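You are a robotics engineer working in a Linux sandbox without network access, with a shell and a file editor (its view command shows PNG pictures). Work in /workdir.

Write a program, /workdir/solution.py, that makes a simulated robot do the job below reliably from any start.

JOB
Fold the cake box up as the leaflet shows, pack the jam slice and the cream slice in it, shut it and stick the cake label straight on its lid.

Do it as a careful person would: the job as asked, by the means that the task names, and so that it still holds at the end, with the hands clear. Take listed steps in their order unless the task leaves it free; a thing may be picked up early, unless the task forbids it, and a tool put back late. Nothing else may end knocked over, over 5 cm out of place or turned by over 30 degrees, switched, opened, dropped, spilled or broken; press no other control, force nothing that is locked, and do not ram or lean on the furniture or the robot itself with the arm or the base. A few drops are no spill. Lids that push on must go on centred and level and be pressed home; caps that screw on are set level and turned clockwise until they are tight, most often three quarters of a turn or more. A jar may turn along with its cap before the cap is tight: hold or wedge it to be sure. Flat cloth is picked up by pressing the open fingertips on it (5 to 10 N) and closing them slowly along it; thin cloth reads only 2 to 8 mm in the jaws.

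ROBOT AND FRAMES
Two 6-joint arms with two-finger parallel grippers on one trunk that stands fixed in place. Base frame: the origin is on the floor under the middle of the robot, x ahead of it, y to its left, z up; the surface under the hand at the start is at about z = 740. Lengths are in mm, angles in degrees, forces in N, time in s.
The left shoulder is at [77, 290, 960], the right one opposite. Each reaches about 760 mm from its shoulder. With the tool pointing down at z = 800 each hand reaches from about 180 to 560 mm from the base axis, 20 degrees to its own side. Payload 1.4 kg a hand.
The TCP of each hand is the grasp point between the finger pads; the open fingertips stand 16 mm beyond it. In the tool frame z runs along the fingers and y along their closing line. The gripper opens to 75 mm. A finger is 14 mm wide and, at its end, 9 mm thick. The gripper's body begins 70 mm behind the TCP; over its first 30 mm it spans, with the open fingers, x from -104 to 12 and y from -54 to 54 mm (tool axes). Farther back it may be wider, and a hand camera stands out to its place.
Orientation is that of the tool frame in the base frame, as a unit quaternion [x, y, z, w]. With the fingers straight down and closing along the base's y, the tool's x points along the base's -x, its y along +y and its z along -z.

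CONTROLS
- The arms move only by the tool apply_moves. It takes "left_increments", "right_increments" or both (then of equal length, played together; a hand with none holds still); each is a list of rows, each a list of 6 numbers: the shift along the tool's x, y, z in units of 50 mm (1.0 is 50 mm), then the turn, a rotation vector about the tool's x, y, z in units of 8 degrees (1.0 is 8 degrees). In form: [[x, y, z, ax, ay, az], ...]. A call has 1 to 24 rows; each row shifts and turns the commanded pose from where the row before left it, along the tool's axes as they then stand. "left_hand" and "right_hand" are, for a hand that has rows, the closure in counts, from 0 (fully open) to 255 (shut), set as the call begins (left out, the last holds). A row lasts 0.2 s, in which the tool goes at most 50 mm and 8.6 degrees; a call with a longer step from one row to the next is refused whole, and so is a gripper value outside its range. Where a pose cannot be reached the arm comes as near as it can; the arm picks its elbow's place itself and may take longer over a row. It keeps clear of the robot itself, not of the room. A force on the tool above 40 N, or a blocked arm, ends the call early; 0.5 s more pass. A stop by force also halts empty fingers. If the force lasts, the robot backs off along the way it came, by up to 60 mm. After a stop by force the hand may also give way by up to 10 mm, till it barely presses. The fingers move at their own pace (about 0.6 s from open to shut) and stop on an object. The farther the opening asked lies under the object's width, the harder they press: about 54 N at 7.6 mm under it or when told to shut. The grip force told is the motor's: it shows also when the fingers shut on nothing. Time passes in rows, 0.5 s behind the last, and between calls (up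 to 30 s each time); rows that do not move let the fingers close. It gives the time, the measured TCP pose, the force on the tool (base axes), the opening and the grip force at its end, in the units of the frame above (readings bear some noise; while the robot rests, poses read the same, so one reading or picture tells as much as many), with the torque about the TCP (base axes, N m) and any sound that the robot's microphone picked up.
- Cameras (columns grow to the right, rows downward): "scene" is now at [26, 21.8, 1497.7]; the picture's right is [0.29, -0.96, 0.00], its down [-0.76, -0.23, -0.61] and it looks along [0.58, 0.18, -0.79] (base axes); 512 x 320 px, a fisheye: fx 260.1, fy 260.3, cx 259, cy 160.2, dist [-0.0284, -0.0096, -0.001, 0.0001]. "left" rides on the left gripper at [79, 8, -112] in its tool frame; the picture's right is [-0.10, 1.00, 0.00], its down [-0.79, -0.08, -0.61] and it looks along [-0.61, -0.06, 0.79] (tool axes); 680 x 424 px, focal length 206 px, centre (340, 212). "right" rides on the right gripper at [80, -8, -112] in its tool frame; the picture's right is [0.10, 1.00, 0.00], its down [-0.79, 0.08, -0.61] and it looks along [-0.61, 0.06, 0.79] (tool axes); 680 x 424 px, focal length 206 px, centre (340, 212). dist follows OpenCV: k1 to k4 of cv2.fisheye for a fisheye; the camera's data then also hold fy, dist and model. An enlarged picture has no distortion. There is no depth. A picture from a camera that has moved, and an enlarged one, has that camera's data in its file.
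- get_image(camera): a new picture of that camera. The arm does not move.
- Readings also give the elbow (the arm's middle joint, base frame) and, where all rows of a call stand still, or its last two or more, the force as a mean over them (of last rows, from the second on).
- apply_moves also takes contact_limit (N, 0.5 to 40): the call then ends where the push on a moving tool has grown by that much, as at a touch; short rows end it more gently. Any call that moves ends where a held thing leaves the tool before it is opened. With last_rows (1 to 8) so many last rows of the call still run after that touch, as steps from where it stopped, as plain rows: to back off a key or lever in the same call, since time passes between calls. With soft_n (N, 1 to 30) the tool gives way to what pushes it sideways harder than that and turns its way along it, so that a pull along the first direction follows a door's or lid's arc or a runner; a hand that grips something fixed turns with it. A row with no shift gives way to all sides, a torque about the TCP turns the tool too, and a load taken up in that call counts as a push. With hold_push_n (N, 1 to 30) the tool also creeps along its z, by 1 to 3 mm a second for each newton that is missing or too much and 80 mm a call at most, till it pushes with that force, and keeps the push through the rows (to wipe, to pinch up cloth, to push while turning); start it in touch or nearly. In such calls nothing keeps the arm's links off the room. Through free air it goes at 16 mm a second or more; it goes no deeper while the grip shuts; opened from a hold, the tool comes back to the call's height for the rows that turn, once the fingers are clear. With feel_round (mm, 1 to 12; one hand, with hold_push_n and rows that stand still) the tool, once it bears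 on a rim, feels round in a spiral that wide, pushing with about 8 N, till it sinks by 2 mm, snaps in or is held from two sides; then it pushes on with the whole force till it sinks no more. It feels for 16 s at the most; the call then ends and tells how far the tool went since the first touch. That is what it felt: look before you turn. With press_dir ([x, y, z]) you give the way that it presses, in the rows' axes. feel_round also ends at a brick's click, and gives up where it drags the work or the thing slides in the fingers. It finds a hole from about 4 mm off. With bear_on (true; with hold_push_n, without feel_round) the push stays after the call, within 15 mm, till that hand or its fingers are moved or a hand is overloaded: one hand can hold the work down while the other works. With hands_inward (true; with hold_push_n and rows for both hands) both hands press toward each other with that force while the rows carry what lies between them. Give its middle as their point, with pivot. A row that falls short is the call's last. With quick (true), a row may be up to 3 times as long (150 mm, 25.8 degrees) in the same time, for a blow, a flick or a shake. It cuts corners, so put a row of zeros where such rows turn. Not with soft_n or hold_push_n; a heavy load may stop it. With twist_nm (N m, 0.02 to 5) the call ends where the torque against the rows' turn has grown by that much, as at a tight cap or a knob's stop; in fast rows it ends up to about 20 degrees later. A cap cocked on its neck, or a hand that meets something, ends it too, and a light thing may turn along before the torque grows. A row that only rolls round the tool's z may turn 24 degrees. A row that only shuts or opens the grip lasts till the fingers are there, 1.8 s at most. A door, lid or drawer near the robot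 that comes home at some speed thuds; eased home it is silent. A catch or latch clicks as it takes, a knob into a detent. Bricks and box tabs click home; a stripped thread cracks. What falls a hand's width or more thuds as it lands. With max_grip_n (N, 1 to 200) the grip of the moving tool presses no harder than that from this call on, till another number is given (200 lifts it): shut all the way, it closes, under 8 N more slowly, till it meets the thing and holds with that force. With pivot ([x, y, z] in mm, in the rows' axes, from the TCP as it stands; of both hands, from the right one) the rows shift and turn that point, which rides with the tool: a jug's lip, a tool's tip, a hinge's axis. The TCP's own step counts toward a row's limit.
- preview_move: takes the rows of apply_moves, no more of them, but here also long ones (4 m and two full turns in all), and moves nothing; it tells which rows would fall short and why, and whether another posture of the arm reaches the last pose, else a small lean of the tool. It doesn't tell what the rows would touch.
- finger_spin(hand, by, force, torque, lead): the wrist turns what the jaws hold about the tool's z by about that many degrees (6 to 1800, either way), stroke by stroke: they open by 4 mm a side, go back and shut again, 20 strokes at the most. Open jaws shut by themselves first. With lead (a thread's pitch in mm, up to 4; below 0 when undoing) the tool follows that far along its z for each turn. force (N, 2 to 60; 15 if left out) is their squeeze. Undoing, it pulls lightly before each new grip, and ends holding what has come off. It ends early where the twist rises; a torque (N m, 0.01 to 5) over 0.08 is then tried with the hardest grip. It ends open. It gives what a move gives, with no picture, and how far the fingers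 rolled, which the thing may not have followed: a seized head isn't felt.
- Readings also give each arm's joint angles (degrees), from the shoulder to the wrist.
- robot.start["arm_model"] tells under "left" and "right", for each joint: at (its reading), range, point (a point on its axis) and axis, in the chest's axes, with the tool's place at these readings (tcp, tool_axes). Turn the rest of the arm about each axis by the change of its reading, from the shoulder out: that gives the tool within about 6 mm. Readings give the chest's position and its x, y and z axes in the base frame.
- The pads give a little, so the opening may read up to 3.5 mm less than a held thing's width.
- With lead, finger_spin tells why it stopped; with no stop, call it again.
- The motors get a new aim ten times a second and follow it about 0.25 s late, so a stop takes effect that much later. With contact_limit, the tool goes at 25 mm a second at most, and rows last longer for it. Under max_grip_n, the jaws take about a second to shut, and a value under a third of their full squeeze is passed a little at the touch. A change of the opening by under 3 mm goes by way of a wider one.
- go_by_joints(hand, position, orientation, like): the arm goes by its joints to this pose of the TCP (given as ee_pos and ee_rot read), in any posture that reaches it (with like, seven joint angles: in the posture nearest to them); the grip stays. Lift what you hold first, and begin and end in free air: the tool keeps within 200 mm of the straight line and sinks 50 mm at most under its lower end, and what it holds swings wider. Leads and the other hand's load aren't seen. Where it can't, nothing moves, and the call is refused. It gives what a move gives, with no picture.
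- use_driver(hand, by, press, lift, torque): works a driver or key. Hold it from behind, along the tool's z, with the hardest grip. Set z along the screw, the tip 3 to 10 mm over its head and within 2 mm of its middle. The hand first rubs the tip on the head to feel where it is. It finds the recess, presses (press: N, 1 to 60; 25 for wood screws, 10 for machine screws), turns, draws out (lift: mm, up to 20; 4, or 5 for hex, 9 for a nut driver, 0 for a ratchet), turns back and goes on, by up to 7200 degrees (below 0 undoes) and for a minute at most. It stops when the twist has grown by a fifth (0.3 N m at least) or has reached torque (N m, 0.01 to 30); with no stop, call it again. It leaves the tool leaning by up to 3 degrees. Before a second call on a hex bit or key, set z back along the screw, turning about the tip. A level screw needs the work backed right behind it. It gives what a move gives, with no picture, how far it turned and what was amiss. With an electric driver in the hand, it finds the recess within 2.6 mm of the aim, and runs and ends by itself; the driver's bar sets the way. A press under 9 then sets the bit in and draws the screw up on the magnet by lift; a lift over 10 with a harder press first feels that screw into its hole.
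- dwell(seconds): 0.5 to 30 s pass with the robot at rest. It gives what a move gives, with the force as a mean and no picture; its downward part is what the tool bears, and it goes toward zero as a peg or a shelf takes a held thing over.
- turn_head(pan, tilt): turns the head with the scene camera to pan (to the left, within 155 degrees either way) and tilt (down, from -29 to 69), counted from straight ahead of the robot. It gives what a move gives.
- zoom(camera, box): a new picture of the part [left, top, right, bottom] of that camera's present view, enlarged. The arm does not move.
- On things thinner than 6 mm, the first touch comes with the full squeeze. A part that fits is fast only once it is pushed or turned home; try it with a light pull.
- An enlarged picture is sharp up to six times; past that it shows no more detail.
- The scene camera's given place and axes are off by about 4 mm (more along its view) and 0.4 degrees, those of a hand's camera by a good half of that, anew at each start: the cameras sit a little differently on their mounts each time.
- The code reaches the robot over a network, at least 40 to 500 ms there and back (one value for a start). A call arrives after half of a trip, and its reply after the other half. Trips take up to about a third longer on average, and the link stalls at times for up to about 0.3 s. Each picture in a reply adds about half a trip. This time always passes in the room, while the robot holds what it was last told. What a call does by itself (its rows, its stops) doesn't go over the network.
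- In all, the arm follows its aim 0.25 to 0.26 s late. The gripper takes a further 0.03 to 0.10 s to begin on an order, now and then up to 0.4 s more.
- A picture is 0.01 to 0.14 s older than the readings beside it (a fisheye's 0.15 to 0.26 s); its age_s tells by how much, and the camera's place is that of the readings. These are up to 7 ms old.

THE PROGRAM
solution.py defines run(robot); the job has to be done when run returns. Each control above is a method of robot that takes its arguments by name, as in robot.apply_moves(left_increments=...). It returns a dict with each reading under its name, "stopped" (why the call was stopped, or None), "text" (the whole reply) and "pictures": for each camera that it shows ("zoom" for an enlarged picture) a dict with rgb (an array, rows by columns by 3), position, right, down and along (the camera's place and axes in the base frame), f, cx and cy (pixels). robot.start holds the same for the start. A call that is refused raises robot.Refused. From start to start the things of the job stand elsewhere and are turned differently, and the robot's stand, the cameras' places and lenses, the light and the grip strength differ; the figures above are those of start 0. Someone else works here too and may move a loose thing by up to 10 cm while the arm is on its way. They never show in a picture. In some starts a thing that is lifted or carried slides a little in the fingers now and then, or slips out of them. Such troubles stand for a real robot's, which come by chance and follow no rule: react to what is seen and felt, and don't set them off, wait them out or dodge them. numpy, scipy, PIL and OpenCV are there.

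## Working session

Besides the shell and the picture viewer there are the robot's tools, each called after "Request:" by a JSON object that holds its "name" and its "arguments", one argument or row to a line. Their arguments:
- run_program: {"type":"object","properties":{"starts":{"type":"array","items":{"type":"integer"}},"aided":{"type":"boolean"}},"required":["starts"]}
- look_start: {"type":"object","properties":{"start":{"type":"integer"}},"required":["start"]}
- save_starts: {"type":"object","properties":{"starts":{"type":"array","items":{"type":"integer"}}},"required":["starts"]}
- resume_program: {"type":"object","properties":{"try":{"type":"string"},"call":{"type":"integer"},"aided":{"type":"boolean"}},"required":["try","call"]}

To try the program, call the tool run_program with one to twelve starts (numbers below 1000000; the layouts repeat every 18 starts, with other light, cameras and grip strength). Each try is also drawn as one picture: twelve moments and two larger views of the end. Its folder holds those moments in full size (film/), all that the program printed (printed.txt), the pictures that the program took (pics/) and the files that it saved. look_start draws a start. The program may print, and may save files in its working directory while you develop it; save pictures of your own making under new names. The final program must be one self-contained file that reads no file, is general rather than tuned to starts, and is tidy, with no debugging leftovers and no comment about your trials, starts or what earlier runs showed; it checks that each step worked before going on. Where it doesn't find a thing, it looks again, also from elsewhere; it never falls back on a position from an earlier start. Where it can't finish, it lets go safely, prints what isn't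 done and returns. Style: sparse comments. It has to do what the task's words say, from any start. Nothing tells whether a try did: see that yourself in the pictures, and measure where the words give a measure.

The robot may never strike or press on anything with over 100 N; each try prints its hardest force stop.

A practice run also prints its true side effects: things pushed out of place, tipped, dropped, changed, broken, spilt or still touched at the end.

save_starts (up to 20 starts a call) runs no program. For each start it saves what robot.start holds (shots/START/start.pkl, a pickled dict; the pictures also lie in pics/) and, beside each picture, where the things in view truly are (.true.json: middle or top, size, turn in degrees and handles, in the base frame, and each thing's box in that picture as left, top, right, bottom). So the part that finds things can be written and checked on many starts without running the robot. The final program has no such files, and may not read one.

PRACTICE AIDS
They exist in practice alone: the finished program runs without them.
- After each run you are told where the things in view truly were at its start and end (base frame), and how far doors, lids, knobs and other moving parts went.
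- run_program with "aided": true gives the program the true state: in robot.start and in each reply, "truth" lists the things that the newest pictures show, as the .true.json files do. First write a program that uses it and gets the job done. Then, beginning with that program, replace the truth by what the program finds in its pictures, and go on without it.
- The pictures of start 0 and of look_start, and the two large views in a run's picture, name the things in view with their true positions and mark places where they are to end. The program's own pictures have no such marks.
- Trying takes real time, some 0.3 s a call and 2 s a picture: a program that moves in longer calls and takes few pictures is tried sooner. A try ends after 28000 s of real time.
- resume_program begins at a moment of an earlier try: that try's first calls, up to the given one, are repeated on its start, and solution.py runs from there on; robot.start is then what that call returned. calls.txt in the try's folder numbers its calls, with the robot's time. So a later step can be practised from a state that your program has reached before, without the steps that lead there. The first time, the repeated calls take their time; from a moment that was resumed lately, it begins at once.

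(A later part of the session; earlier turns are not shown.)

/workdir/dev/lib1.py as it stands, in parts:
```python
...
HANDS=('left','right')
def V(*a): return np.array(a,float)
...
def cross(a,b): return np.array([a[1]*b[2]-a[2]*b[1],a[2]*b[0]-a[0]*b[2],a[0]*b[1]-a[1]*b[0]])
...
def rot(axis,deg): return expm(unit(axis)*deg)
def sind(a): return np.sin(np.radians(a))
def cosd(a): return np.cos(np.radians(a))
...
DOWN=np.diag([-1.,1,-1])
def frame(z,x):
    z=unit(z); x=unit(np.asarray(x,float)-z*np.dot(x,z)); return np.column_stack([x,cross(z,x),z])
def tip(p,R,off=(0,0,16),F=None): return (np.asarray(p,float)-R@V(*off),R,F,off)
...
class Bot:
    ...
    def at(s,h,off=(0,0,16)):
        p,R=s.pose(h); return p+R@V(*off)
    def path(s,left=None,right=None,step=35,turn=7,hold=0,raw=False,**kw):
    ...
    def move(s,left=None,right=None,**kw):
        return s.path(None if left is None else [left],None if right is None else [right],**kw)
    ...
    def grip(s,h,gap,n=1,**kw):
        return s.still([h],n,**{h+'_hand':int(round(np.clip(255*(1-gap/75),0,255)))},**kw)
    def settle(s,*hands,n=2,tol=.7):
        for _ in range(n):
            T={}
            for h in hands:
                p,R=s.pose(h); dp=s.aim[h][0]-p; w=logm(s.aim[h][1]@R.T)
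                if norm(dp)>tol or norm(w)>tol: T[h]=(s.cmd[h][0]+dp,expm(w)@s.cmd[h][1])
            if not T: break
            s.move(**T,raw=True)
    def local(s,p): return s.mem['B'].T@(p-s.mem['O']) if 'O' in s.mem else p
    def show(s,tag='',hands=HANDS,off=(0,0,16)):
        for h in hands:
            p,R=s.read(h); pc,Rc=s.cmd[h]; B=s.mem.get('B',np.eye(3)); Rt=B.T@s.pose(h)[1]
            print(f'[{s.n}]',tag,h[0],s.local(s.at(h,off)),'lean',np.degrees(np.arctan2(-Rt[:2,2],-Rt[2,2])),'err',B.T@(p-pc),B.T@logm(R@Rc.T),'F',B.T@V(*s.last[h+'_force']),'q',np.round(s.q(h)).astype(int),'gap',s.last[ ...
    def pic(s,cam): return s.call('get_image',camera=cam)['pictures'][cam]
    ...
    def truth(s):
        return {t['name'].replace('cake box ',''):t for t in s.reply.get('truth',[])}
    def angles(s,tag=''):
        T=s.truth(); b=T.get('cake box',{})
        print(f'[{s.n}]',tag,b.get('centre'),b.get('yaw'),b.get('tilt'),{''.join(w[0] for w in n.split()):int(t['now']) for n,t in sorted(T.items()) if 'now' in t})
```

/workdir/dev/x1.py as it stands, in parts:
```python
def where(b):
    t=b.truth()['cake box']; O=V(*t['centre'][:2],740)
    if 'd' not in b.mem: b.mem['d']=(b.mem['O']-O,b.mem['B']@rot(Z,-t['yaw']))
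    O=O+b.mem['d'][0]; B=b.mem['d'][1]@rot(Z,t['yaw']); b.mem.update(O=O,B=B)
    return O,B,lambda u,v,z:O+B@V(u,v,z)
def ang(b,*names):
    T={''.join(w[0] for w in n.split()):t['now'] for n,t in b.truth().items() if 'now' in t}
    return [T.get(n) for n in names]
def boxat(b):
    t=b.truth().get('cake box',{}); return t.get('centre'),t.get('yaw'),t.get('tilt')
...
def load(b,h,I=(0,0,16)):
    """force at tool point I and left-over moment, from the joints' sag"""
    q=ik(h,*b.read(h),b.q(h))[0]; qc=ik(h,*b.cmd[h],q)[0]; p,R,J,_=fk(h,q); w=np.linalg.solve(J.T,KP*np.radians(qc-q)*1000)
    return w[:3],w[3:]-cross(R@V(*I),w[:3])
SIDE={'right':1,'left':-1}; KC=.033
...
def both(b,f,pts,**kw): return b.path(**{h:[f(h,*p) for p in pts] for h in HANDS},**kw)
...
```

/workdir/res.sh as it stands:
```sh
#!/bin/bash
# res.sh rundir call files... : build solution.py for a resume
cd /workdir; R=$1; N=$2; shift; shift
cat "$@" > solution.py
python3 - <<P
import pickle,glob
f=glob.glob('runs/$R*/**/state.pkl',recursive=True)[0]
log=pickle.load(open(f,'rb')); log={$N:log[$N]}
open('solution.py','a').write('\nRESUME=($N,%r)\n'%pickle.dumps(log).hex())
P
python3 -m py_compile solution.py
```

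View /workdir/pics/m.png

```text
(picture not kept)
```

```bash
cd /workdir
sed -i 's/KC=.1/KC=.033/' dev/x1.py && cat > dev/e24.py <<'E'
def pair(b,v,u0=0):
    O,B,W=where(b); U,Vv=B[:,0],B[:,1]
    def f(h,u,z,lean=-3,P=0,N=0,side=1):
        s=SIDE[h]; R=rot(Vv,s*lean)@frame(-Z,-Vv)
        return tip(W(s*u,v,z),R,(0,8*s*side,16),-s*U*P-Z*N)
    return f
def run(robot):
    b=Bot(robot); O,B,W=where(b); f=pair(b,-67); L=125.2
    def st(t):
        print(t,ang(b,'rfe','lfe','fw'),boxat(b)[:2],*[(b.local(b.at(h,(0,8*SIDE[h],16))),B.T@load(b,h,(0,8*SIDE[h],16))[0]) for h in('right','left')])
    both(b,f,[(L+8,60)],step=48,turn=8.5,left_hand=255,right_hand=255); both(b,f,[(L+8,5)]); b.settle(*HANDS)
    both(b,f,[(L+8,0,-3,0,5),(L,0,-3,3,5),(L,0,-3,6,4)],step=8,hold=1)
    both(b,f,[(83.3+42*cosd(a),42*sind(a),-3,5) for a in(6,12,20,30,45)],step=5); st('45')
    both(b,f,[(120,26,0),(130,14,0),(128,6,5),(115,12,10,1)],step=8); st('seat')
    for p in((100,18,15,2),(83,20,22,3),(68,20,28,2),(56,18,30,1,1),(50,10,30,0,4),(50,8,30,0,10)):
        both(b,f,[p],step=8); st(p[:2])
    both(b,f,[(50,10,30),(60,25,28),(85,30,20),(100,35,15),(100,65,15)],step=15); st('rest')
    f=pair(b,-67)
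    for a in(70,45,20):
        u,z=83.3+30*cosd(a),30*sind(a)
        both(b,f,[(65,65,15,0,0,-1),(65,32,15,0,0,-1),(83,30,12,0,0,-1),(u,z,0,-1,1,-1)],step=12,hold=1); st('open')
        both(b,f,[(80,32,12,0,0,-1),(70,45,15,0,0,-1),(70,65,15,0,0,-1)],step=12,hold=1); st('rest')
    f=pair(b,-67)
    both(b,f,[(135,65,5),(135,8,5),(115,12,10,1),(100,18,15,2),(83,22,20,3)],step=12,hold=1); st('again')
    both(b,f,[(100,22,15),(125,22,15),(125,70,15)],step=12,hold=1); st('rest')
    b.move(left=(V(250,330,960),DOWN),step=48); h='right'; sg=1
    for name,gap,R,I in(('up0',0,DOWN,(0,0,16)),('up75',75,DOWN,(0,0,16)),('y+20',60,rot(Y,-20)@DOWN,(7.5,0,16)),('y-15',60,rot(Y,15)@DOWN,(-7.5,0,16)),('x20',0,rot(X,20)@DOWN,(0,-8,16)),('y+20c',0,rot(Y,-20)@DOWN,(7.5,0,16))):
        O,B,W=where(b); P=W(0,10,1.5); sg=-sg
        b.move(right=tip(P+Z*40,R,I),right_hand=int(255*(1-gap/75)),step=48); b.move(right=tip(P+Z*5,R,I)); b.settle(h)
        b.move(right=tip(P,R,I,-Z*5),step=10,hold=1); p0=b.at(h,I); c0=V(*boxat(b)[0])
        b.move(right=tip(P+Y*sg*25,R,I,-Z*5+Y*sg*3),step=6,hold=1); print(name,b.at(h,I)-p0,V(*boxat(b)[0])-c0,load(b,h,I)[0])
        b.move(right=tip(P+Y*sg*25+Z*40,R,I))
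E
./res.sh 035 26 dev/lib1.py dev/x1.py dev/e24.py; python3 dev/fake.py 035 26
```

```text
63 ['run:23'] {'right reach': (np.float64(-4.4), 4, [30, 76, 29, 88, 82, 34])}
65 ['run:25'] {'P right reach': (4, 0)}
66 ['run:25'] {'right reach': (np.float64(-30.7), 5, [32, 89, 15, 88, 80, 36])}
66 ['run:26'] {'P right reach': (67, 0)}
67 ['run:26'] {'right reach': (np.float64(-70.1), 1, [32, 79, 22, 88, 81, 36])}
dry run done
```

```bash
cd /workdir && sed -i "s/,('y-15',60,rot(Y,15)@DOWN,(-7.5,0,16))//" dev/e24.py && ./res.sh 035 26 dev/lib1.py dev/x1.py dev/e24.py; python3 dev/fake.py 035 26
```

```text
dry run done
```

Request:
{"name": "resume_program", "arguments": {
  "try": "035_start3",
  "call": 26,
  "aided": true
}}

```text
start 3: the program ran to its end; ended at 132 s after 58 calls; force stops 0; side effects: none; picture: runs/038_start3/film.png
truly, at the start (base frame, mm): cake box middle [407.0, -41.0, 741.0], turned -89.0 degrees; jam slice middle [354.0, 199.0, 753.0], turned -63.0 degrees; cake box inside top [411.0, -41.0, 742.0], turned -89.0 degrees; cream slice middle [621.0, 228.0, 753.0], turned -139.0 degrees; cake label middle [468.0, -371.0, 815.0], turned -108.0 degrees; cake box right front ear middle [339.0, -145.0, 741.0], turned to -0.0 degrees (shut 90.0, open 0.0); cake box left front ear middle [335.0, 61.0, 741.0], turned to -0.0 degrees (shut 90.0, open 0.0); cake box right outer wall middle [409.0, -153.0, 741.0], turned to -0.0 degrees (shut 90.0, open 0.0); cake box right wall top middle [409.0, -181.0, 741.0], turned to -0.0 degrees (shut 90.0, open 0.0); cake box front wall middle [335.0, -42.0, 741.0], turned to 0.0 degrees (shut 90.0, open 0.0); cake box right inner wall middle [410.0, -209.0, 741.0], turned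 to -0.0 degrees (shut 90.0, open 0.0); cake box left outer wall middle [405.0, 71.0, 741.0], turned to -0.0 degrees (shut 90.0, open 0.0); cake box left wall top middle [405.0, 99.0, 741.0], turned to -0.0 degrees (shut 90.0, open 0.0); cake box left inner wall middle [404.0, 127.0, 741.0], turned to -0.0 degrees (shut 90.0, open 0.0); cake box right back ear middle [479.0, -143.0, 741.0], turned to 0.0 degrees (shut 90.0, open 0.0); cake box left back ear middle [475.0, 63.0, 741.0], turned to 0.0 degrees (shut 90.0, open 0.0)
truly, at the end (base frame, mm): cake box middle [428.0, -96.0, 741.0], turned -87.0 degrees; jam slice middle [354.0, 199.0, 753.0], turned -63.0 degrees; cake box inside top [432.0, -95.0, 742.0], turned -87.0 degrees; cream slice middle [621.0, 228.0, 753.0], turned -139.0 degrees; cake label middle [468.0, -371.0, 815.0], turned -108.0 degrees; cake box back wall middle [500.0, -91.0, 741.0], turned to 0.0 degrees (shut 90.0, open 0.0); cake box front wall middle [356.0, -100.0, 741.0], turned to 0.1 degrees (shut 90.0, open 0.0); cake box right outer wall middle [434.0, -207.0, 741.0], turned to 0.0 degrees (shut 90.0, open 0.0); cake box right front ear middle [363.0, -189.0, 760.0], turned to 73.1 degrees (shut 90.0, open 0.0); cake box right back ear middle [504.0, -194.0, 741.0], turned to 0.3 degrees (shut 90.0, open 0.0); cake box left outer wall middle [421.0, 16.0, 741.0], turned to -0.0 degrees (shut 90.0, open 0.0); cake box right wall top middle [436.0, -236.0, 741.0], turned to 0.1 degrees (shut 90.0, open 0.0); cake box left back ear middle [492.0, 11.0, 741.0], turned to 1.1 degrees (shut 90.0, open 0.0); cake box lid middle [570.0, -87.0, 741.0], turned to 0.0 degrees (shut 90.0, open 0.0); cake box left front ear middle [352.0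, 3.0, 746.0], turned to 13.2 degrees (shut 90.0, open 0.0); cake box left wall top middle [420.0, 44.0, 741.0], turned to 0.0 degrees (shut 90.0, open 0.0)
truly, parts that move: cake box right front ear turns from 90 (shut) to 0 (open) degrees: -0 at the start, -0 to 142.1 on the way, 73.1 at the end; cake box left front ear turns from 90 (shut) to 0 (open) degrees: -0 at the start, -0 to 44 on the way, 13.2 at the end; cake box right outer wall turns from 90 (shut) to 0 (open) degrees: -0 at the start, -0 to 0.3 on the way, 0 at the end; cake box right wall top turns from 90 (shut) to 0 (open) degrees: -0 at the start, -0 to 0.1 on the way, 0.1 at the end; cake box front wall turns from 90 (shut) to 0 (open) degrees: 0 at the start, 0 to 0.1 on the way, 0.1 at the end; cake box right inner wall turns from 90 (shut) to 0 (open) degrees: -0 at the start, -0 to 0.1 on the way, 0.1 at the end; cake box left outer wall turns from 90 (shut) to 0 (open) degrees: -0 at the start, -0 to 0.4 on the way, -0 at the end; cake box left wall top turns from 90 (shut) to 0 (open) degrees: -0 at the start, -0 to -0 on the way, 0 at the end
142.1, 32.2, 0.0] ([418.0, -83.0, 745.0], -86.0) (array([ 65.6, -64.6,  22.4]), array([-1.3,  0.1, -1.1])) (array([-67.4, -66.9,  21.5]), array([ 2.2,  0.7, -1.1]))
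(56, 18) [78.9, 17.0, 0.0] ([422.0, -96.0, 741.0], -84.0) (array([ 54.3, -64.6,  19.3]), array([ 0.5, -0.5, -2. ])) (array([-56.6, -65.4,  17.9]), array([ 1.3,  1.5, -1.6]))
(50, 10) [78.9, 4.8, 0.0] ([422.0, -97.0, 741.0], -84.0) (array([ 54.5, -69.1,   8.3]), array([-1. ,  0.5, -4.9])) (array([-58.2, -69.4,   7.3]), array([ 3.1,  2.8, -6. ]))
(50, 8) [78.9, 4.7, 0.0] ([422.0, -97.0, 741.0], -84.0) (array([ 55.8, -69.1,   6.7]), array([ -0.8,   0.3, -12. ])) (array([-59.3, -69. ,   5.9]), array([  2.5,   1.9, -13.2]))
rest [78.9, 13.1, 0.0] ([422.0, -97.0, 741.0], -84.0) (array([ 99.1, -68. ,  62.7]), array([ 0.4, -0.6,  1.8])) (array([-99.6, -69.1,  62.6]), array([-1.2, -1.9,  1.4]))
open [61.1, 13.1, 0.0] ([422.0, -98.0, 741.0], -83.0) (array([ 81.9, -66.4,  27.6]), array([-0.9,  3.4, -0.9])) (array([-86.5, -69.7,  27.1]), array([ 8.5,  8.3, -0.7]))
rest [61.1, 13.1, 0.0] ([422.0, -98.0, 741.0], -83.0) (array([ 54.6, -68.2,  64.9]), array([ 1.2, -2.4,  2.1])) (array([-56.5, -69.2,  64.4]), array([1.6, 2.7, 1.9]))
open [41.8, 13.1, 0.0] ([422.0, -100.0, 741.0], -83.0) (array([ 92.4, -65.7,  20.2]), array([ 1. , -4.7, -0.3])) (array([-95. , -68.4,  19.2]), array([ 0.2,  0.4, -0.7]))
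rest [60.0, 13.1, 0.0] ([422.0, -101.0, 741.0], -83.0) (array([ 54.2, -67.6,  64.9]), array([ 1.9, -1.5,  2.1])) (array([-56.5, -68.2,  63.1]), array([-2.3, -1.9,  1.8]))
open [25.0, 9.1, 0.0] ([420.0, -103.0, 741.0], -82.0) (array([ 97.7, -67.3,  12.1]), array([ 0.3,  0.6, -2.3])) (array([-104.5,  -69.7,    9.4]), array([10.1, 10. , -1.4]))
rest [54.7, 13.0, 0.0] ([420.0, -103.0, 741.0], -82.0) (array([ 54.1, -68. ,  66.2]), array([0.9, 0.6, 1.6])) (array([-57.9, -67.2,  64.2]), array([1.9, 1.8, 1.8]))
again [76.8, 13.0, 0.0] ([423.0, -87.0, 741.0], -87.0) (array([ 69. , -66.2,  27. ]), array([ 1.8, -1.7, -0.9])) (array([-68.1, -61.4,  30.5]), array([3.3, 2.5, 0.1]))
rest [73.7, 13.0, 0.0] ([423.0, -87.0, 741.0], -87.0) (array([121.8, -66.6,  66.8]), array([ 1.6, -6.3,  1.6])) (array([-126.1,  -69.6,   66. ]), array([2. , 4. , 2.3]))
up0 [  2.2 -26.2  -0.2] [  1. -12.   0.] [-13.9  -9.6  -5. ]
up75 [ 1.1 30.1  1. ] [ 1. 10.  0.] [-8.3 -2.2 -5.1]
y+20 [  2.5 -23.6  -0.6] [  1. -10.   0.] [-5.3 -6.8 -4.9]
x20 [ 3.  34.   0.1] [ 2. 16.  0.] [-1.6  0.2 -4.2]
y+20c [  3.9 -23.4  -0.3] [  2. -10.   0.] [-5.1 -7.5 -4.5]
```

```bash
cd /workdir && head -8 runs/038_start3/printed.txt | cut -c1-220
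```

```text
45 [47.3, 44.0, 0.0] ([408.0, -41.0, 741.0], -90.0) (array([106.7, -67. ,  30.5]), array([-3.6,  0.3, -0.2])) (array([-112.7,  -68.7,   30. ]), array([ 6.4,  2.1, -0.1]))
seat [20.1, 21.1, 0.0] ([406.0, -41.0, 741.0], -89.0) (array([118.6, -67.9,   9.2]), array([ 1.4, -3.1,  1.2])) (array([-120.4,  -71. ,    9. ]), array([0.4, 0. , 0.7]))
(100, 18) [26.2, 27.5, 0.0] ([406.0, -41.0, 741.0], -89.0) (array([114.8, -68. ,  13.7]), array([-3. , -2. , -0.2])) (array([-117.2,  -71.2,   13.1]), array([ 3.7, -0.8, -0.8]))
(83, 20) [29.8, 28.9, 0.0] ([406.0, -41.0, 741.0], -89.0) (array([111.5, -68.2,  16.1]), array([-9.5, -1.2, -4.6])) (array([-114.1,  -71.5,   14.3]), array([10.2, -1.4, -4.6]))
(68, 20) [142.1, 32.2, 0.0] ([418.0, -83.0, 745.0], -86.0) (array([ 65.6, -64.6,  22.4]), array([-1.3,  0.1, -1.1])) (array([-67.4, -66.9,  21.5]), array([ 2.2,  0.7, -1.1]))
(56, 18) [78.9, 17.0, 0.0] ([422.0, -96.0, 741.0], -84.0) (array([ 54.3, -64.6,  19.3]), array([ 0.5, -0.5, -2. ])) (array([-56.6, -65.4,  17.9]), array([ 1.3,  1.5, -1.6]))
(50, 10) [78.9, 4.8, 0.0] ([422.0, -97.0, 741.0], -84.0) (array([ 54.5, -69.1,   8.3]), array([-1. ,  0.5, -4.9])) (array([-58.2, -69.4,   7.3]), array([ 3.1,  2.8, -6. ]))
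(50, 8) [78.9, 4.7, 0.0] ([422.0, -97.0, 741.0], -84.0) (array([ 55.8, -69.1,   6.7]), array([ -0.8,   0.3, -12. ])) (array([-59.3, -69. ,   5.9]), array([  2.5,   1.9, -13.2]))
```

```bash
cd /workdir
cat > dev/x2.py <<'E'
OTHER={'left':'right','right':'left'}
def pinon(b,h,P,R,N=12,gap=0,I=(0,0,16)):
    b.move(**{h:tip(P+Z*70,R,I),h+'_hand':int(255*(1-gap/75))},step=48,turn=8.5); b.move(**{h:tip(P+Z*6,R,I)}); b.settle(h,n=1)
    b.path(**{h:[tip(P,R,I,-Z*4),tip(P,R,I,-Z*N)]},step=15); b.mem['pin',h]=(P,R,I)
def unpin(b,h,up=80):
    P,R,I=b.mem['pin',h]; b.path(**{h:[tip(P,R,I,-Z*3),tip(P+Z*8,R,I),tip(P+Z*up,R,I)]},step=25)
def arcfn(H,o,cam,face=8,tilt=np.eye(3)):
    R0=tilt@frame(-Z,cam); ax=cross(Z,o); I=(0,-face*np.sign(R0[:,1]@o),16)
    def f(a,r,dz=0,lean=-3,P=0,N=0,F=0):
        d=o*cosd(a)+Z*sind(a); n=Z*cosd(a)-o*sind(a)
        return tip(H+d*r+Z*dz,rot(ax,lean)@R0,I,-d*P-Z*N+n*F)
    f.I=I
    return f
def lift(b,h,f,L,top=45,P=5):
    b.move(**{h:f(0,L+8,65),h+'_hand':255},step=48,turn=8.5); b.move(**{h:f(0,L+8,5)}); b.settle(h)
    b.path(**{h:[f(0,L+8,0,-3,0,5),f(0,L,0,-3,3,5),f(0,L,0,-3,P+1,4)]},step=8,hold=1)
    b.path(**{h:[f(a,L,0,-3,P) for a in(6,12,20,30,45) if a<=top]},step=5)
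def st(b,t,h,I,*names): print(t,ang(b,*names),boxat(b),b.local(b.at(h,I)),b.mem['B'].T@load(b,h,I)[0])
def park(b,*hs): b.move(**{h:(V(260,-SIDE[h]*300,930),DOWN) for h in hs},step=48,turn=8.5)
E
cat > dev/e25.py <<'E'
def ear(b,h):
    O,B,W=where(b); U,Vv=B[:,0],B[:,1]; s=SIDE[h]; g=OTHER[h]; nm=h[0]+'fe'
    pinon(b,g,W(-s*50,-67,1.5),rot(Vv,-s*15)@frame(-Z,-Vv),I=(0,8*s,16))
    f=arcfn(W(s*83.3,-67,0),s*U,-Vv); lift(b,h,f,42); st(b,45,h,f.I,nm)
    for p in((60,42,-3,0,3),(75,42,-8,6,1),(95,30,0,15,0,0,1),(120,28,0,22,0,0,1),(145,28,0,28,0,0,1),(165,30,2,28,0,9)):
        b.move(**{h:f(*p)},step=8); st(b,p[0],h,f.I,nm)
    b.path(**{h:[f(160,30,2,28),f(130,34,0,28),f(110,45,0,25),f(100,80,0,15)]},step=15); unpin(b,g); st(b,'rest',h,f.I,nm)
def front(b):
    O,B,W=where(b); U,Vv=B[:,0],B[:,1]; park(b,*HANDS); h='left'
    pinon(b,'right',W(28,30,1.5),rot(Vv,12)@frame(-Z,U),14,75,(7,-41,16))
    f=arcfn(W(-28,-46,0),-Vv,-U,tilt=rot(Vv,-12)); lift(b,h,f,52); st(b,45,h,f.I,'fw','bw')
    for p in((60,52,-3,0,3),(75,52,-8,6,1,0,1),(92,40,0,10,0,0,3)):
        b.move(**{h:f(*p)},step=8); st(b,p[0],h,f.I,'fw','bw')
    b.path(**{h:[f(70,45,0,10),f(35,65,0,5),f(35,65,70,0)]},step=15); unpin(b,'right'); st(b,'rest',h,f.I,'fw','bw'); park(b,*HANDS)
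def run(robot):
    b=Bot(robot); ear(b,'right'); ear(b,'left'); front(b)
E
./res.sh 035 26 dev/lib1.py dev/x1.py dev/x2.py dev/e25.py; python3 dev/fake.py 035 26
```

```text
60 ['run:2', 'front:-3', 'lift:-18'] {'P arms': (-39, 0, 'arm2', 'arm1')}
61 ['run:2', 'front:-3', 'lift:-18'] {'arms': (-41, 10, 'arm2', 'arm0')}
61 ['run:2', 'front:-3', 'lift:-18'] {'P arms': (-33, 0, 'arm2', 'arm1')}
62 ['run:2', 'front:-3', 'lift:-18'] {'arms': (-38, 1, 'arm2', 'arm1')}
62 ['run:2', 'front:-3', 'lift:-17'] {'P arms': (-29, 1, 'arm2', 'arm2')}
63 ['run:2', 'front:-3', 'lift:-17'] {'arms': (-52, 9, 'arm2', 'arm1')}
63 ['run:2', 'front:-3', 'lift:-16'] {'P arms': (-48, 4, 'arm1', 'arm0')}
64 ['run:2', 'front:-3', 'lift:-16'] {'arms': (-58, 9, 'arm2', 'arm0')}
64 ['run:2', 'front:-1'] {'P arms': (-50, 0, 'arm2', 'arm0')}
65 ['run:2', 'front:-1'] {'arms': (-52, 0, 'arm2', 'arm0')}
65 ['run:2', 'front:-1'] {'P arms': (-45, 0, 'arm2', 'arm0')}
66 ['run:2', 'front:-1'] {'arms': (-47, 0, 'arm2', 'arm0')}
66 ['run:2', 'front:-1'] {'P arms': (-45, 0, 'arm2', 'arm0')}
67 ['run:2', 'front:-1'] {'arms': (-41, 0, 'arm2', 'arm0')}
67 ['run:2', 'front:0'] {'P arms': (-48, 2, 'arm1', 'arm0')}
68 ['run:2', 'front:0'] {'arms': (-40, 0, 'arm1', 'arm0')}
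68 ['run:2', 'front:0', 'unpin:-27'] {'P arms': (-48, 0, 'arm1', 'arm0')}
69 ['run:2', 'front:0', 'unpin:-27'] {'arms': (-45, 1, 'arm1', 'arm0')}
69 ['run:2', 'front:0', 'park:-14'] {'P arms': (-40, 0, 'arm1', 'arm1')}
70 ['run:2', 'front:0', 'park:-14'] {'arms': (-33, 0, 'arm2', 'arm1')}
dry run done
```

```bash
cd /workdir && cat >> dev/x2.py <<'E'
def shift_slice(b,name,to,yaw2,h='left'):
    t=b.truth()[name]; d=b.mem['d'][0]; P=V(*t['centre'][:2],745)+d; yaw=(t['yaw']+135)%180-135
    R=rot(Z,yaw)@DOWN; R2=rot(Z,yaw2)@DOWN; Q=V(*to,745)
    b.move(**{h:tip(P+Z*70,R),h+'_hand':0},step=48,turn=8.5); b.move(**{h:tip(P+Z*30,R)}); b.settle(h,n=1); b.move(**{h:tip(P,R)},step=15)
    b.grip(h,0,1,max_grip_n=8); b.show('grip',[h])
    b.path(**{h:[tip(P+Z*50,R),tip(Q+Z*50,R2),tip(Q+Z*8,R2),tip(Q,R2)]},hold=1); b.grip(h,75,1,max_grip_n=200); b.move(**{h:tip(Q+Z*80,R2)}); print(b.truth().get(name))
def sideflap(b,h):
    O,B,W=where(b); U,Vv=B[:,0],B[:,1]; s=SIDE[h]; g=OTHER[h]; nm=[h[0]+n for n in('ow','wt','iw')]
    pinon(b,g,W(-s*45,-15,1.5),rot(Vv,-s*15)@frame(-Z,-Vv),I=(0,8*s,16))
    f=arcfn(W(s*141,-22,0),s*U,-Vv); lift(b,h,f,52); st(b,45,h,f.I,*nm)
    for p in((60,52,-3,0,3),(75,52,-8,6,2),(95,40,0,15,1,0,1),(120,38,0,20,0,0,1),(145,38,0,20,0,0,1),(168,38,2,20,0,9)):
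        b.move(**{h:f(*p)},step=8); st(b,p[0],h,f.I,*nm)
    b.path(**{h:[f(160,38,2,20),f(130,42,0,20),f(105,55,0,20),f(95,90,0,10)]},step=15); unpin(b,g); st(b,'rest',h,f.I,*nm)
def carry(b,h,s,cam,O2,yaw2,uh=138,n=8):
    O,B,W=where(b); yaw=np.degrees(np.arctan2(B[1,0],B[0,0])); L=frame(-Z,cam); G=V(s*uh,0,28)
    def f(t,dz=0):
        Bt=rot(Z,yaw+(yaw2-yaw)*t); return tip(O+(V(*O2,740)-O)*t+Bt@G+Z*dz,Bt@L)
    b.move(**{h:f(0,65),h+'_hand':100},step=48,turn=8.5); b.move(**{h:f(0,30)}); b.settle(h,n=1); b.move(**{h:f(0)},step=15)
    b.grip(h,0,1,max_grip_n=20); b.show('grip',[h]); print(boxat(b))
    b.path(**{h:[f(t/n) for t in range(1,n+1)]},hold=1); b.grip(h,45,1,max_grip_n=200); b.move(**{h:f(1,50)}); print('carried',boxat(b))
E
cat > dev/e26.py <<'E'
def run(robot):
    b=Bot(robot); where(b); shift_slice(b,'jam slice',(330,360),0)
    sideflap(b,'left'); sideflap(b,'right'); park(b,'left')
    carry(b,'right',1,-Y,(355,-70),0); park(b,*HANDS); b.pic('scene'); b.angles()
E
./res.sh 035 26 dev/lib1.py dev/x1.py dev/x2.py dev/e26.py; python3 dev/fake.py 035 26
```

```text
dry run done
```

Request:
{"name": "resume_program", "arguments": {
  "try": "035_start3",
  "call": 26,
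  "aided": true
}}

```text
start 3: the program ran to its end; ended at 121 s after 55 calls; force stops 0; side effects: none; picture: runs/039_start3/film.png
truly, at the start (base frame, mm): cake box middle [407.0, -41.0, 741.0], turned -89.0 degrees; jam slice middle [354.0, 199.0, 753.0], turned -63.0 degrees; cake box inside top [411.0, -41.0, 742.0], turned -89.0 degrees; cream slice middle [621.0, 228.0, 753.0], turned -139.0 degrees; cake label middle [468.0, -371.0, 815.0], turned -108.0 degrees; cake box right front ear middle [339.0, -145.0, 741.0], turned to -0.0 degrees (shut 90.0, open 0.0); cake box left front ear middle [335.0, 61.0, 741.0], turned to -0.0 degrees (shut 90.0, open 0.0); cake box right outer wall middle [409.0, -153.0, 741.0], turned to -0.0 degrees (shut 90.0, open 0.0); cake box right wall top middle [409.0, -181.0, 741.0], turned to -0.0 degrees (shut 90.0, open 0.0); cake box front wall middle [335.0, -42.0, 741.0], turned to 0.0 degrees (shut 90.0, open 0.0); cake box right inner wall middle [410.0, -209.0, 741.0], turned to -0.0 degrees (shut 90.0, open 0.0); cake box left outer wall middle [405.0, 71.0, 741.0], turned to -0.0 degrees (shut 90.0, open 0.0); cake box left wall top middle [405.0, 99.0, 741.0], turned to -0.0 degrees (shut 90.0, open 0.0); cake box left inner wall middle [404.0, 127.0, 741.0], turned to -0.0 degrees (shut 90.0, open 0.0); cake box right back ear middle [479.0, -143.0, 741.0], turned to 0.0 degrees (shut 90.0, open 0.0); cake box left back ear middle [475.0, 63.0, 741.0], turned to 0.0 degrees (shut 90.0, open 0.0)
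truly, at the end (base frame, mm): cake box middle [354.0, -72.0, 741.0], turned -1.0 degrees; jam slice middle [336.0, 356.0, 753.0], turned -1.0 degrees; cake box inside top [354.0, -68.0, 742.0], turned -1.0 degrees; cream slice middle [621.0, 228.0, 753.0], turned -139.0 degrees; cake label middle [468.0, -371.0, 815.0], turned -108.0 degrees; cake box left front ear middle [249.0, -140.0, 742.0], turned to 0.5 degrees (shut 90.0, open 0.0); cake box front wall middle [352.0, -144.0, 741.0], turned to 0.3 degrees (shut 90.0, open 0.0); cake box tuck flap middle [359.0, 138.0, 741.0], turned to 0.0 degrees (shut 90.0, open 0.0); cake box left inner wall middle [212.0, -69.0, 767.0], turned to 83.5 degrees (shut 90.0, open 0.0); cake box left lid wing middle [261.0, 74.0, 741.0], turned to 0.0 degrees (shut 90.0, open 0.0); cake box left outer wall middle [242.0, -70.0, 741.0], turned to 0.4 degrees (shut 90.0, open 0.0); cake box left wall top middle [213.0, -69.0, 742.0], turned to 8.9 degrees (shut 90.0, open 0.0); cake box lid middle [357.0, 70.0, 741.0], turned to 0.0 degrees (shut 90.0, open 0.0); cake box right front ear middle [455.0, -145.0, 741.0], turned to 0.0 degrees (shut 90.0, open 0.0); label feeder middle [513.0, -386.0, 777.0], turned -108.0 degrees; cake box right lid wing middle [454.0, 69.0, 741.0], turned to 0.0 degrees (shut 90.0, open 0.0)
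truly, parts that move: cake box right front ear turns from 90 (shut) to 0 (open) degrees: -0 at the start, -0 to -0 on the way, 0 at the end; cake box left front ear turns from 90 (shut) to 0 (open) degrees: -0 at the start, -0 to 0.5 on the way, 0.5 at the end; cake box right outer wall turns from 90 (shut) to 0 (open) degrees: -0 at the start, -0.2 to 1.5 on the way, 0.9 at the end; cake box right wall top turns from 90 (shut) to 0 (open) degrees: -0 at the start, -0 to 24.2 on the way, 7.6 at the end; cake box front wall turns from 90 (shut) to 0 (open) degrees: 0 at the start, 0 to 0.3 on the way, 0.3 at the end; cake box right inner wall turns from 90 (shut) to 0 (open) degrees: -0 at the start, -0 to 155.8 on the way, 81.3 at the end; cake box left outer wall turns from 90 (shut) to 0 (open) degrees: -0 at the start, -0.2 to 1 on the way, 0.4 at the end; cake box left wall top turns from 90 (shut) to 0 (open) degrees: -0 at the start, -0 to 24.2 on the way, 8.9 at the end
[31] grip l [-243.4  -44.5    4.4] lean [ 0.1 -0.3] err [-1.9  1.3 -0.6] [ 0.3  0.1 -0.1] F [0.2 1.6 1.1] q [ 24  33 116  30  90 -40] gap 41.7 11.3
{'name': 'jam slice', 'centre': [336.0, 356.0, 753.0], 'size': [70.0, 42.0, 27.0], 'yaw': -1.0, 'tilt': 0, 'foot_top_z': [740.0, 767.0]}
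45 [-0.0, 14.9, 16.1] ([407.0, -41.0, 741.0], -89.0, 0) [-183.6  -21.5   27.4] [5.6 1.2 1.1]
60 [-0.0, 14.9, 25.5] ([407.0, -41.0, 741.0], -89.0, 0) [-179.2  -21.7   34.3] [3.3 1.  0.6]
75 [-0.1, 13.1, 35.6] ([407.0, -41.0, 741.0], -89.0, 0) [-174.   -21.6   39. ] [ 1.9 -3.1 -2.2]
95 [0.0, 10.5, 82.0] ([407.0, -41.0, 741.0], -89.0, 0) [-140.7  -22.5   40.8] [ 1.8  1.2 -2.3]
120 [0.5, 10.1, 110.1] ([407.0, -41.0, 741.0], -89.0, 0) [-123.   -22.4   35.8] [ 2.6  3.8 -2.4]
145 [-0.0, 9.3, 137.6] ([407.0, -41.0, 741.0], -89.0, 0) [-110.7  -22.6   23.1] [ 2.9  4.7 -1.7]
168 [-0.2, 24.2, 155.8] ([407.0, -41.0, 741.0], -89.0, 0) [-110.5  -23.2    6.2] [ 4.   7.6 -9.1]
rest [1.0, 9.1, 83.9] ([407.0, -41.0, 741.0], -89.0, 0) [-134.8  -24.1   86. ] [2.  3.  2.2]
45 [-0.0, 15.8, 18.8] ([407.0, -40.0, 741.0], -89.0, 0) [180.2 -22.6  29.3] [-4.4  2.4  0.5]
60 [-0.0, 16.8, 25.6] ([407.0, -40.0, 741.0], -89.0, 0) [176.1 -22.4  34.9] [-2.7  0.5  1. ]
75 [-0.1, 15.8, 36.1] ([407.0, -40.0, 741.0], -89.0, 0) [170.1 -22.2  40.8] [-2.7  0.1 -2.3]
95 [0.4, 15.7, 72.5] ([407.0, -40.0, 741.0], -89.0, 0) [141.4 -23.   42.1] [-2.1  1.9 -2.9]
120 [-0.0, 14.0, 101.8] ([407.0, -40.0, 741.0], -89.0, 0) [123.5 -22.2  36.5] [-2.1 -0.6 -2.6]
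145 [-0.0, 13.0, 129.5] ([407.0, -40.0, 741.0], -89.0, 0) [110.3 -21.9  24.7] [-1.2  0.9 -2.5]
168 [-0.2, 24.2, 155.8] ([407.0, -40.0, 741.0], -89.0, 0) [109.9 -22.3   6.5] [-1.   2.4 -8.5]
rest [1.0, 8.8, 82.5] ([407.0, -40.0, 741.0], -89.0, 0) [133.2 -22.8  87.4] [-0.3  0.1  1.3]
[76] grip r [137.9  -0.7  27.3] lean [ 0.1 -0. ] err [-0.  -0.7 -0.7] [ 0.   0.1 -0.1] F [ 0.4 -0.   0.4] q [16 43 92 46 89 20] gap 1.4 50.1
([407.0, -36.0, 741.0], -89.0, 0)
carried ([354.0, -72.0, 741.0], -1.0, 0)
[81]  [354.0, -72.0, 741.0] -1.0 0 {'fw': 0, 'lfe': 0, 'liw': 83, 'llw': 0, 'low': 0, 'lwt': 8, 'l': 0, 'rfe': 0, 'rlw': 0, 'tf': 0}
```

```bash
cd /workdir
cat > dev/e27.py <<'E'
def sidepose(b,h,u):
    O,B,W=where(b); U,Vv=B[:,0],B[:,1]; s=SIDE[h]
    def f(v,z,lean,Fv=0,N=0,edge=1):
        return tip(W(u,v,z),rot(U,s*lean)@frame(-Z,-U),(0,8*s*edge,16),Vv*Fv-Z*N)
    return f
def walls(b):
    O,B,W=where(b); U,Vv=B[:,0],B[:,1]; h='right'; nm=('fw','bw','l','tf')
    pinon(b,'left',W(-22,82,1.5),rot(U,-25)@frame(-Z,-U),14,I=(0,8,16))
    f=arcfn(W(-22,-46,0),-Vv,-U); lift(b,h,f,52,P=7); st(b,45,h,f.I,*nm)
    for p in((60,52,-3,0,4),(75,52,-8,6,2,0,1),(95,40,0,15,1,0,2),(120,38,0,22,0,0,2),(145,36,0,28,0,0,3),(168,34,2,28,0,12)):
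        b.move(**{h:f(*p)},step=8); st(b,p[0],h,f.I,*nm)
    unpin(b,'left'); r=sidepose(b,'right',-22); b.path(right=[r(-27,3,28,0,12,-1),r(-27,3,50,0,14,-1)]); st(b,'held',h,f.I,*nm)
    h='left'; g=arcfn(W(-22,46,0),Vv,-U); lift(b,h,g,188,top=0)
    for a in(2,5,10,20,30,42):
        b.move(left=g(a,188,0,-3,5),step=8); st(b,a,h,g.I,*nm)
    l=sidepose(b,'left',-22)
    for p in((160,122,15),(130,120,35),(95,98,42),(70,65,42),(50,38,40,-2),(28,32,35,-2),(15,20,32,-1,3),(12,6,30,0,12)):
        b.move(left=l(*p),step=12); st(b,p[:2],h,g.I,*nm)
    b.pic('scene')
    b.path(left=[l(12,8,30),l(28,34,35),l(60,42,40),l(110,50,40),l(150,120,20)],step=15); st(b,'rest',h,g.I,*nm)
    b.path(right=[r(-27,5,50,0,0,-1),r(-30,25,45),r(-50,40,30),r(-75,45,20),r(-90,100,10)],step=15); st(b,'rest',h,g.I,*nm)
def run(robot):
    b=Bot(robot); walls(b); park(b,*HANDS); b.pic('scene'); b.angles()
E
./res.sh 039 81 dev/lib1.py dev/x1.py dev/x2.py dev/e27.py; python3 dev/fake.py 039 81
```

```text
Traceback (most recent call last):
  File "/workdir/dev/fake.py", line 76, in <module>
    run_=globals()['run']; run_(Fake()); say('dry run done')
                           ~~~~^^^^^^^^
  File "<string>", line 227, in run
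  File "<string>", line 217, in walls
  File "<string>", line 182, in lift
  File "<string>", line 87, in path
IndexError: list index out of range
```

```bash
cd /workdir && sed -i 's/    b.path(\*\*{h:\[f(a,L,0,-3,P) for a in(6,12,20,30,45) if a<=top\]},step=5)/    if top: b.path(**{h:[f(a,L,0,-3,P) for a in(6,12,20,30,45) if a<=top]},step=5)/' dev/x2.py && ./res.sh 039 81 dev/lib1.py dev/x1.py dev/x2.py dev/e27.py; python3 dev/fake.py 039 81
```

```text
dry run done
```

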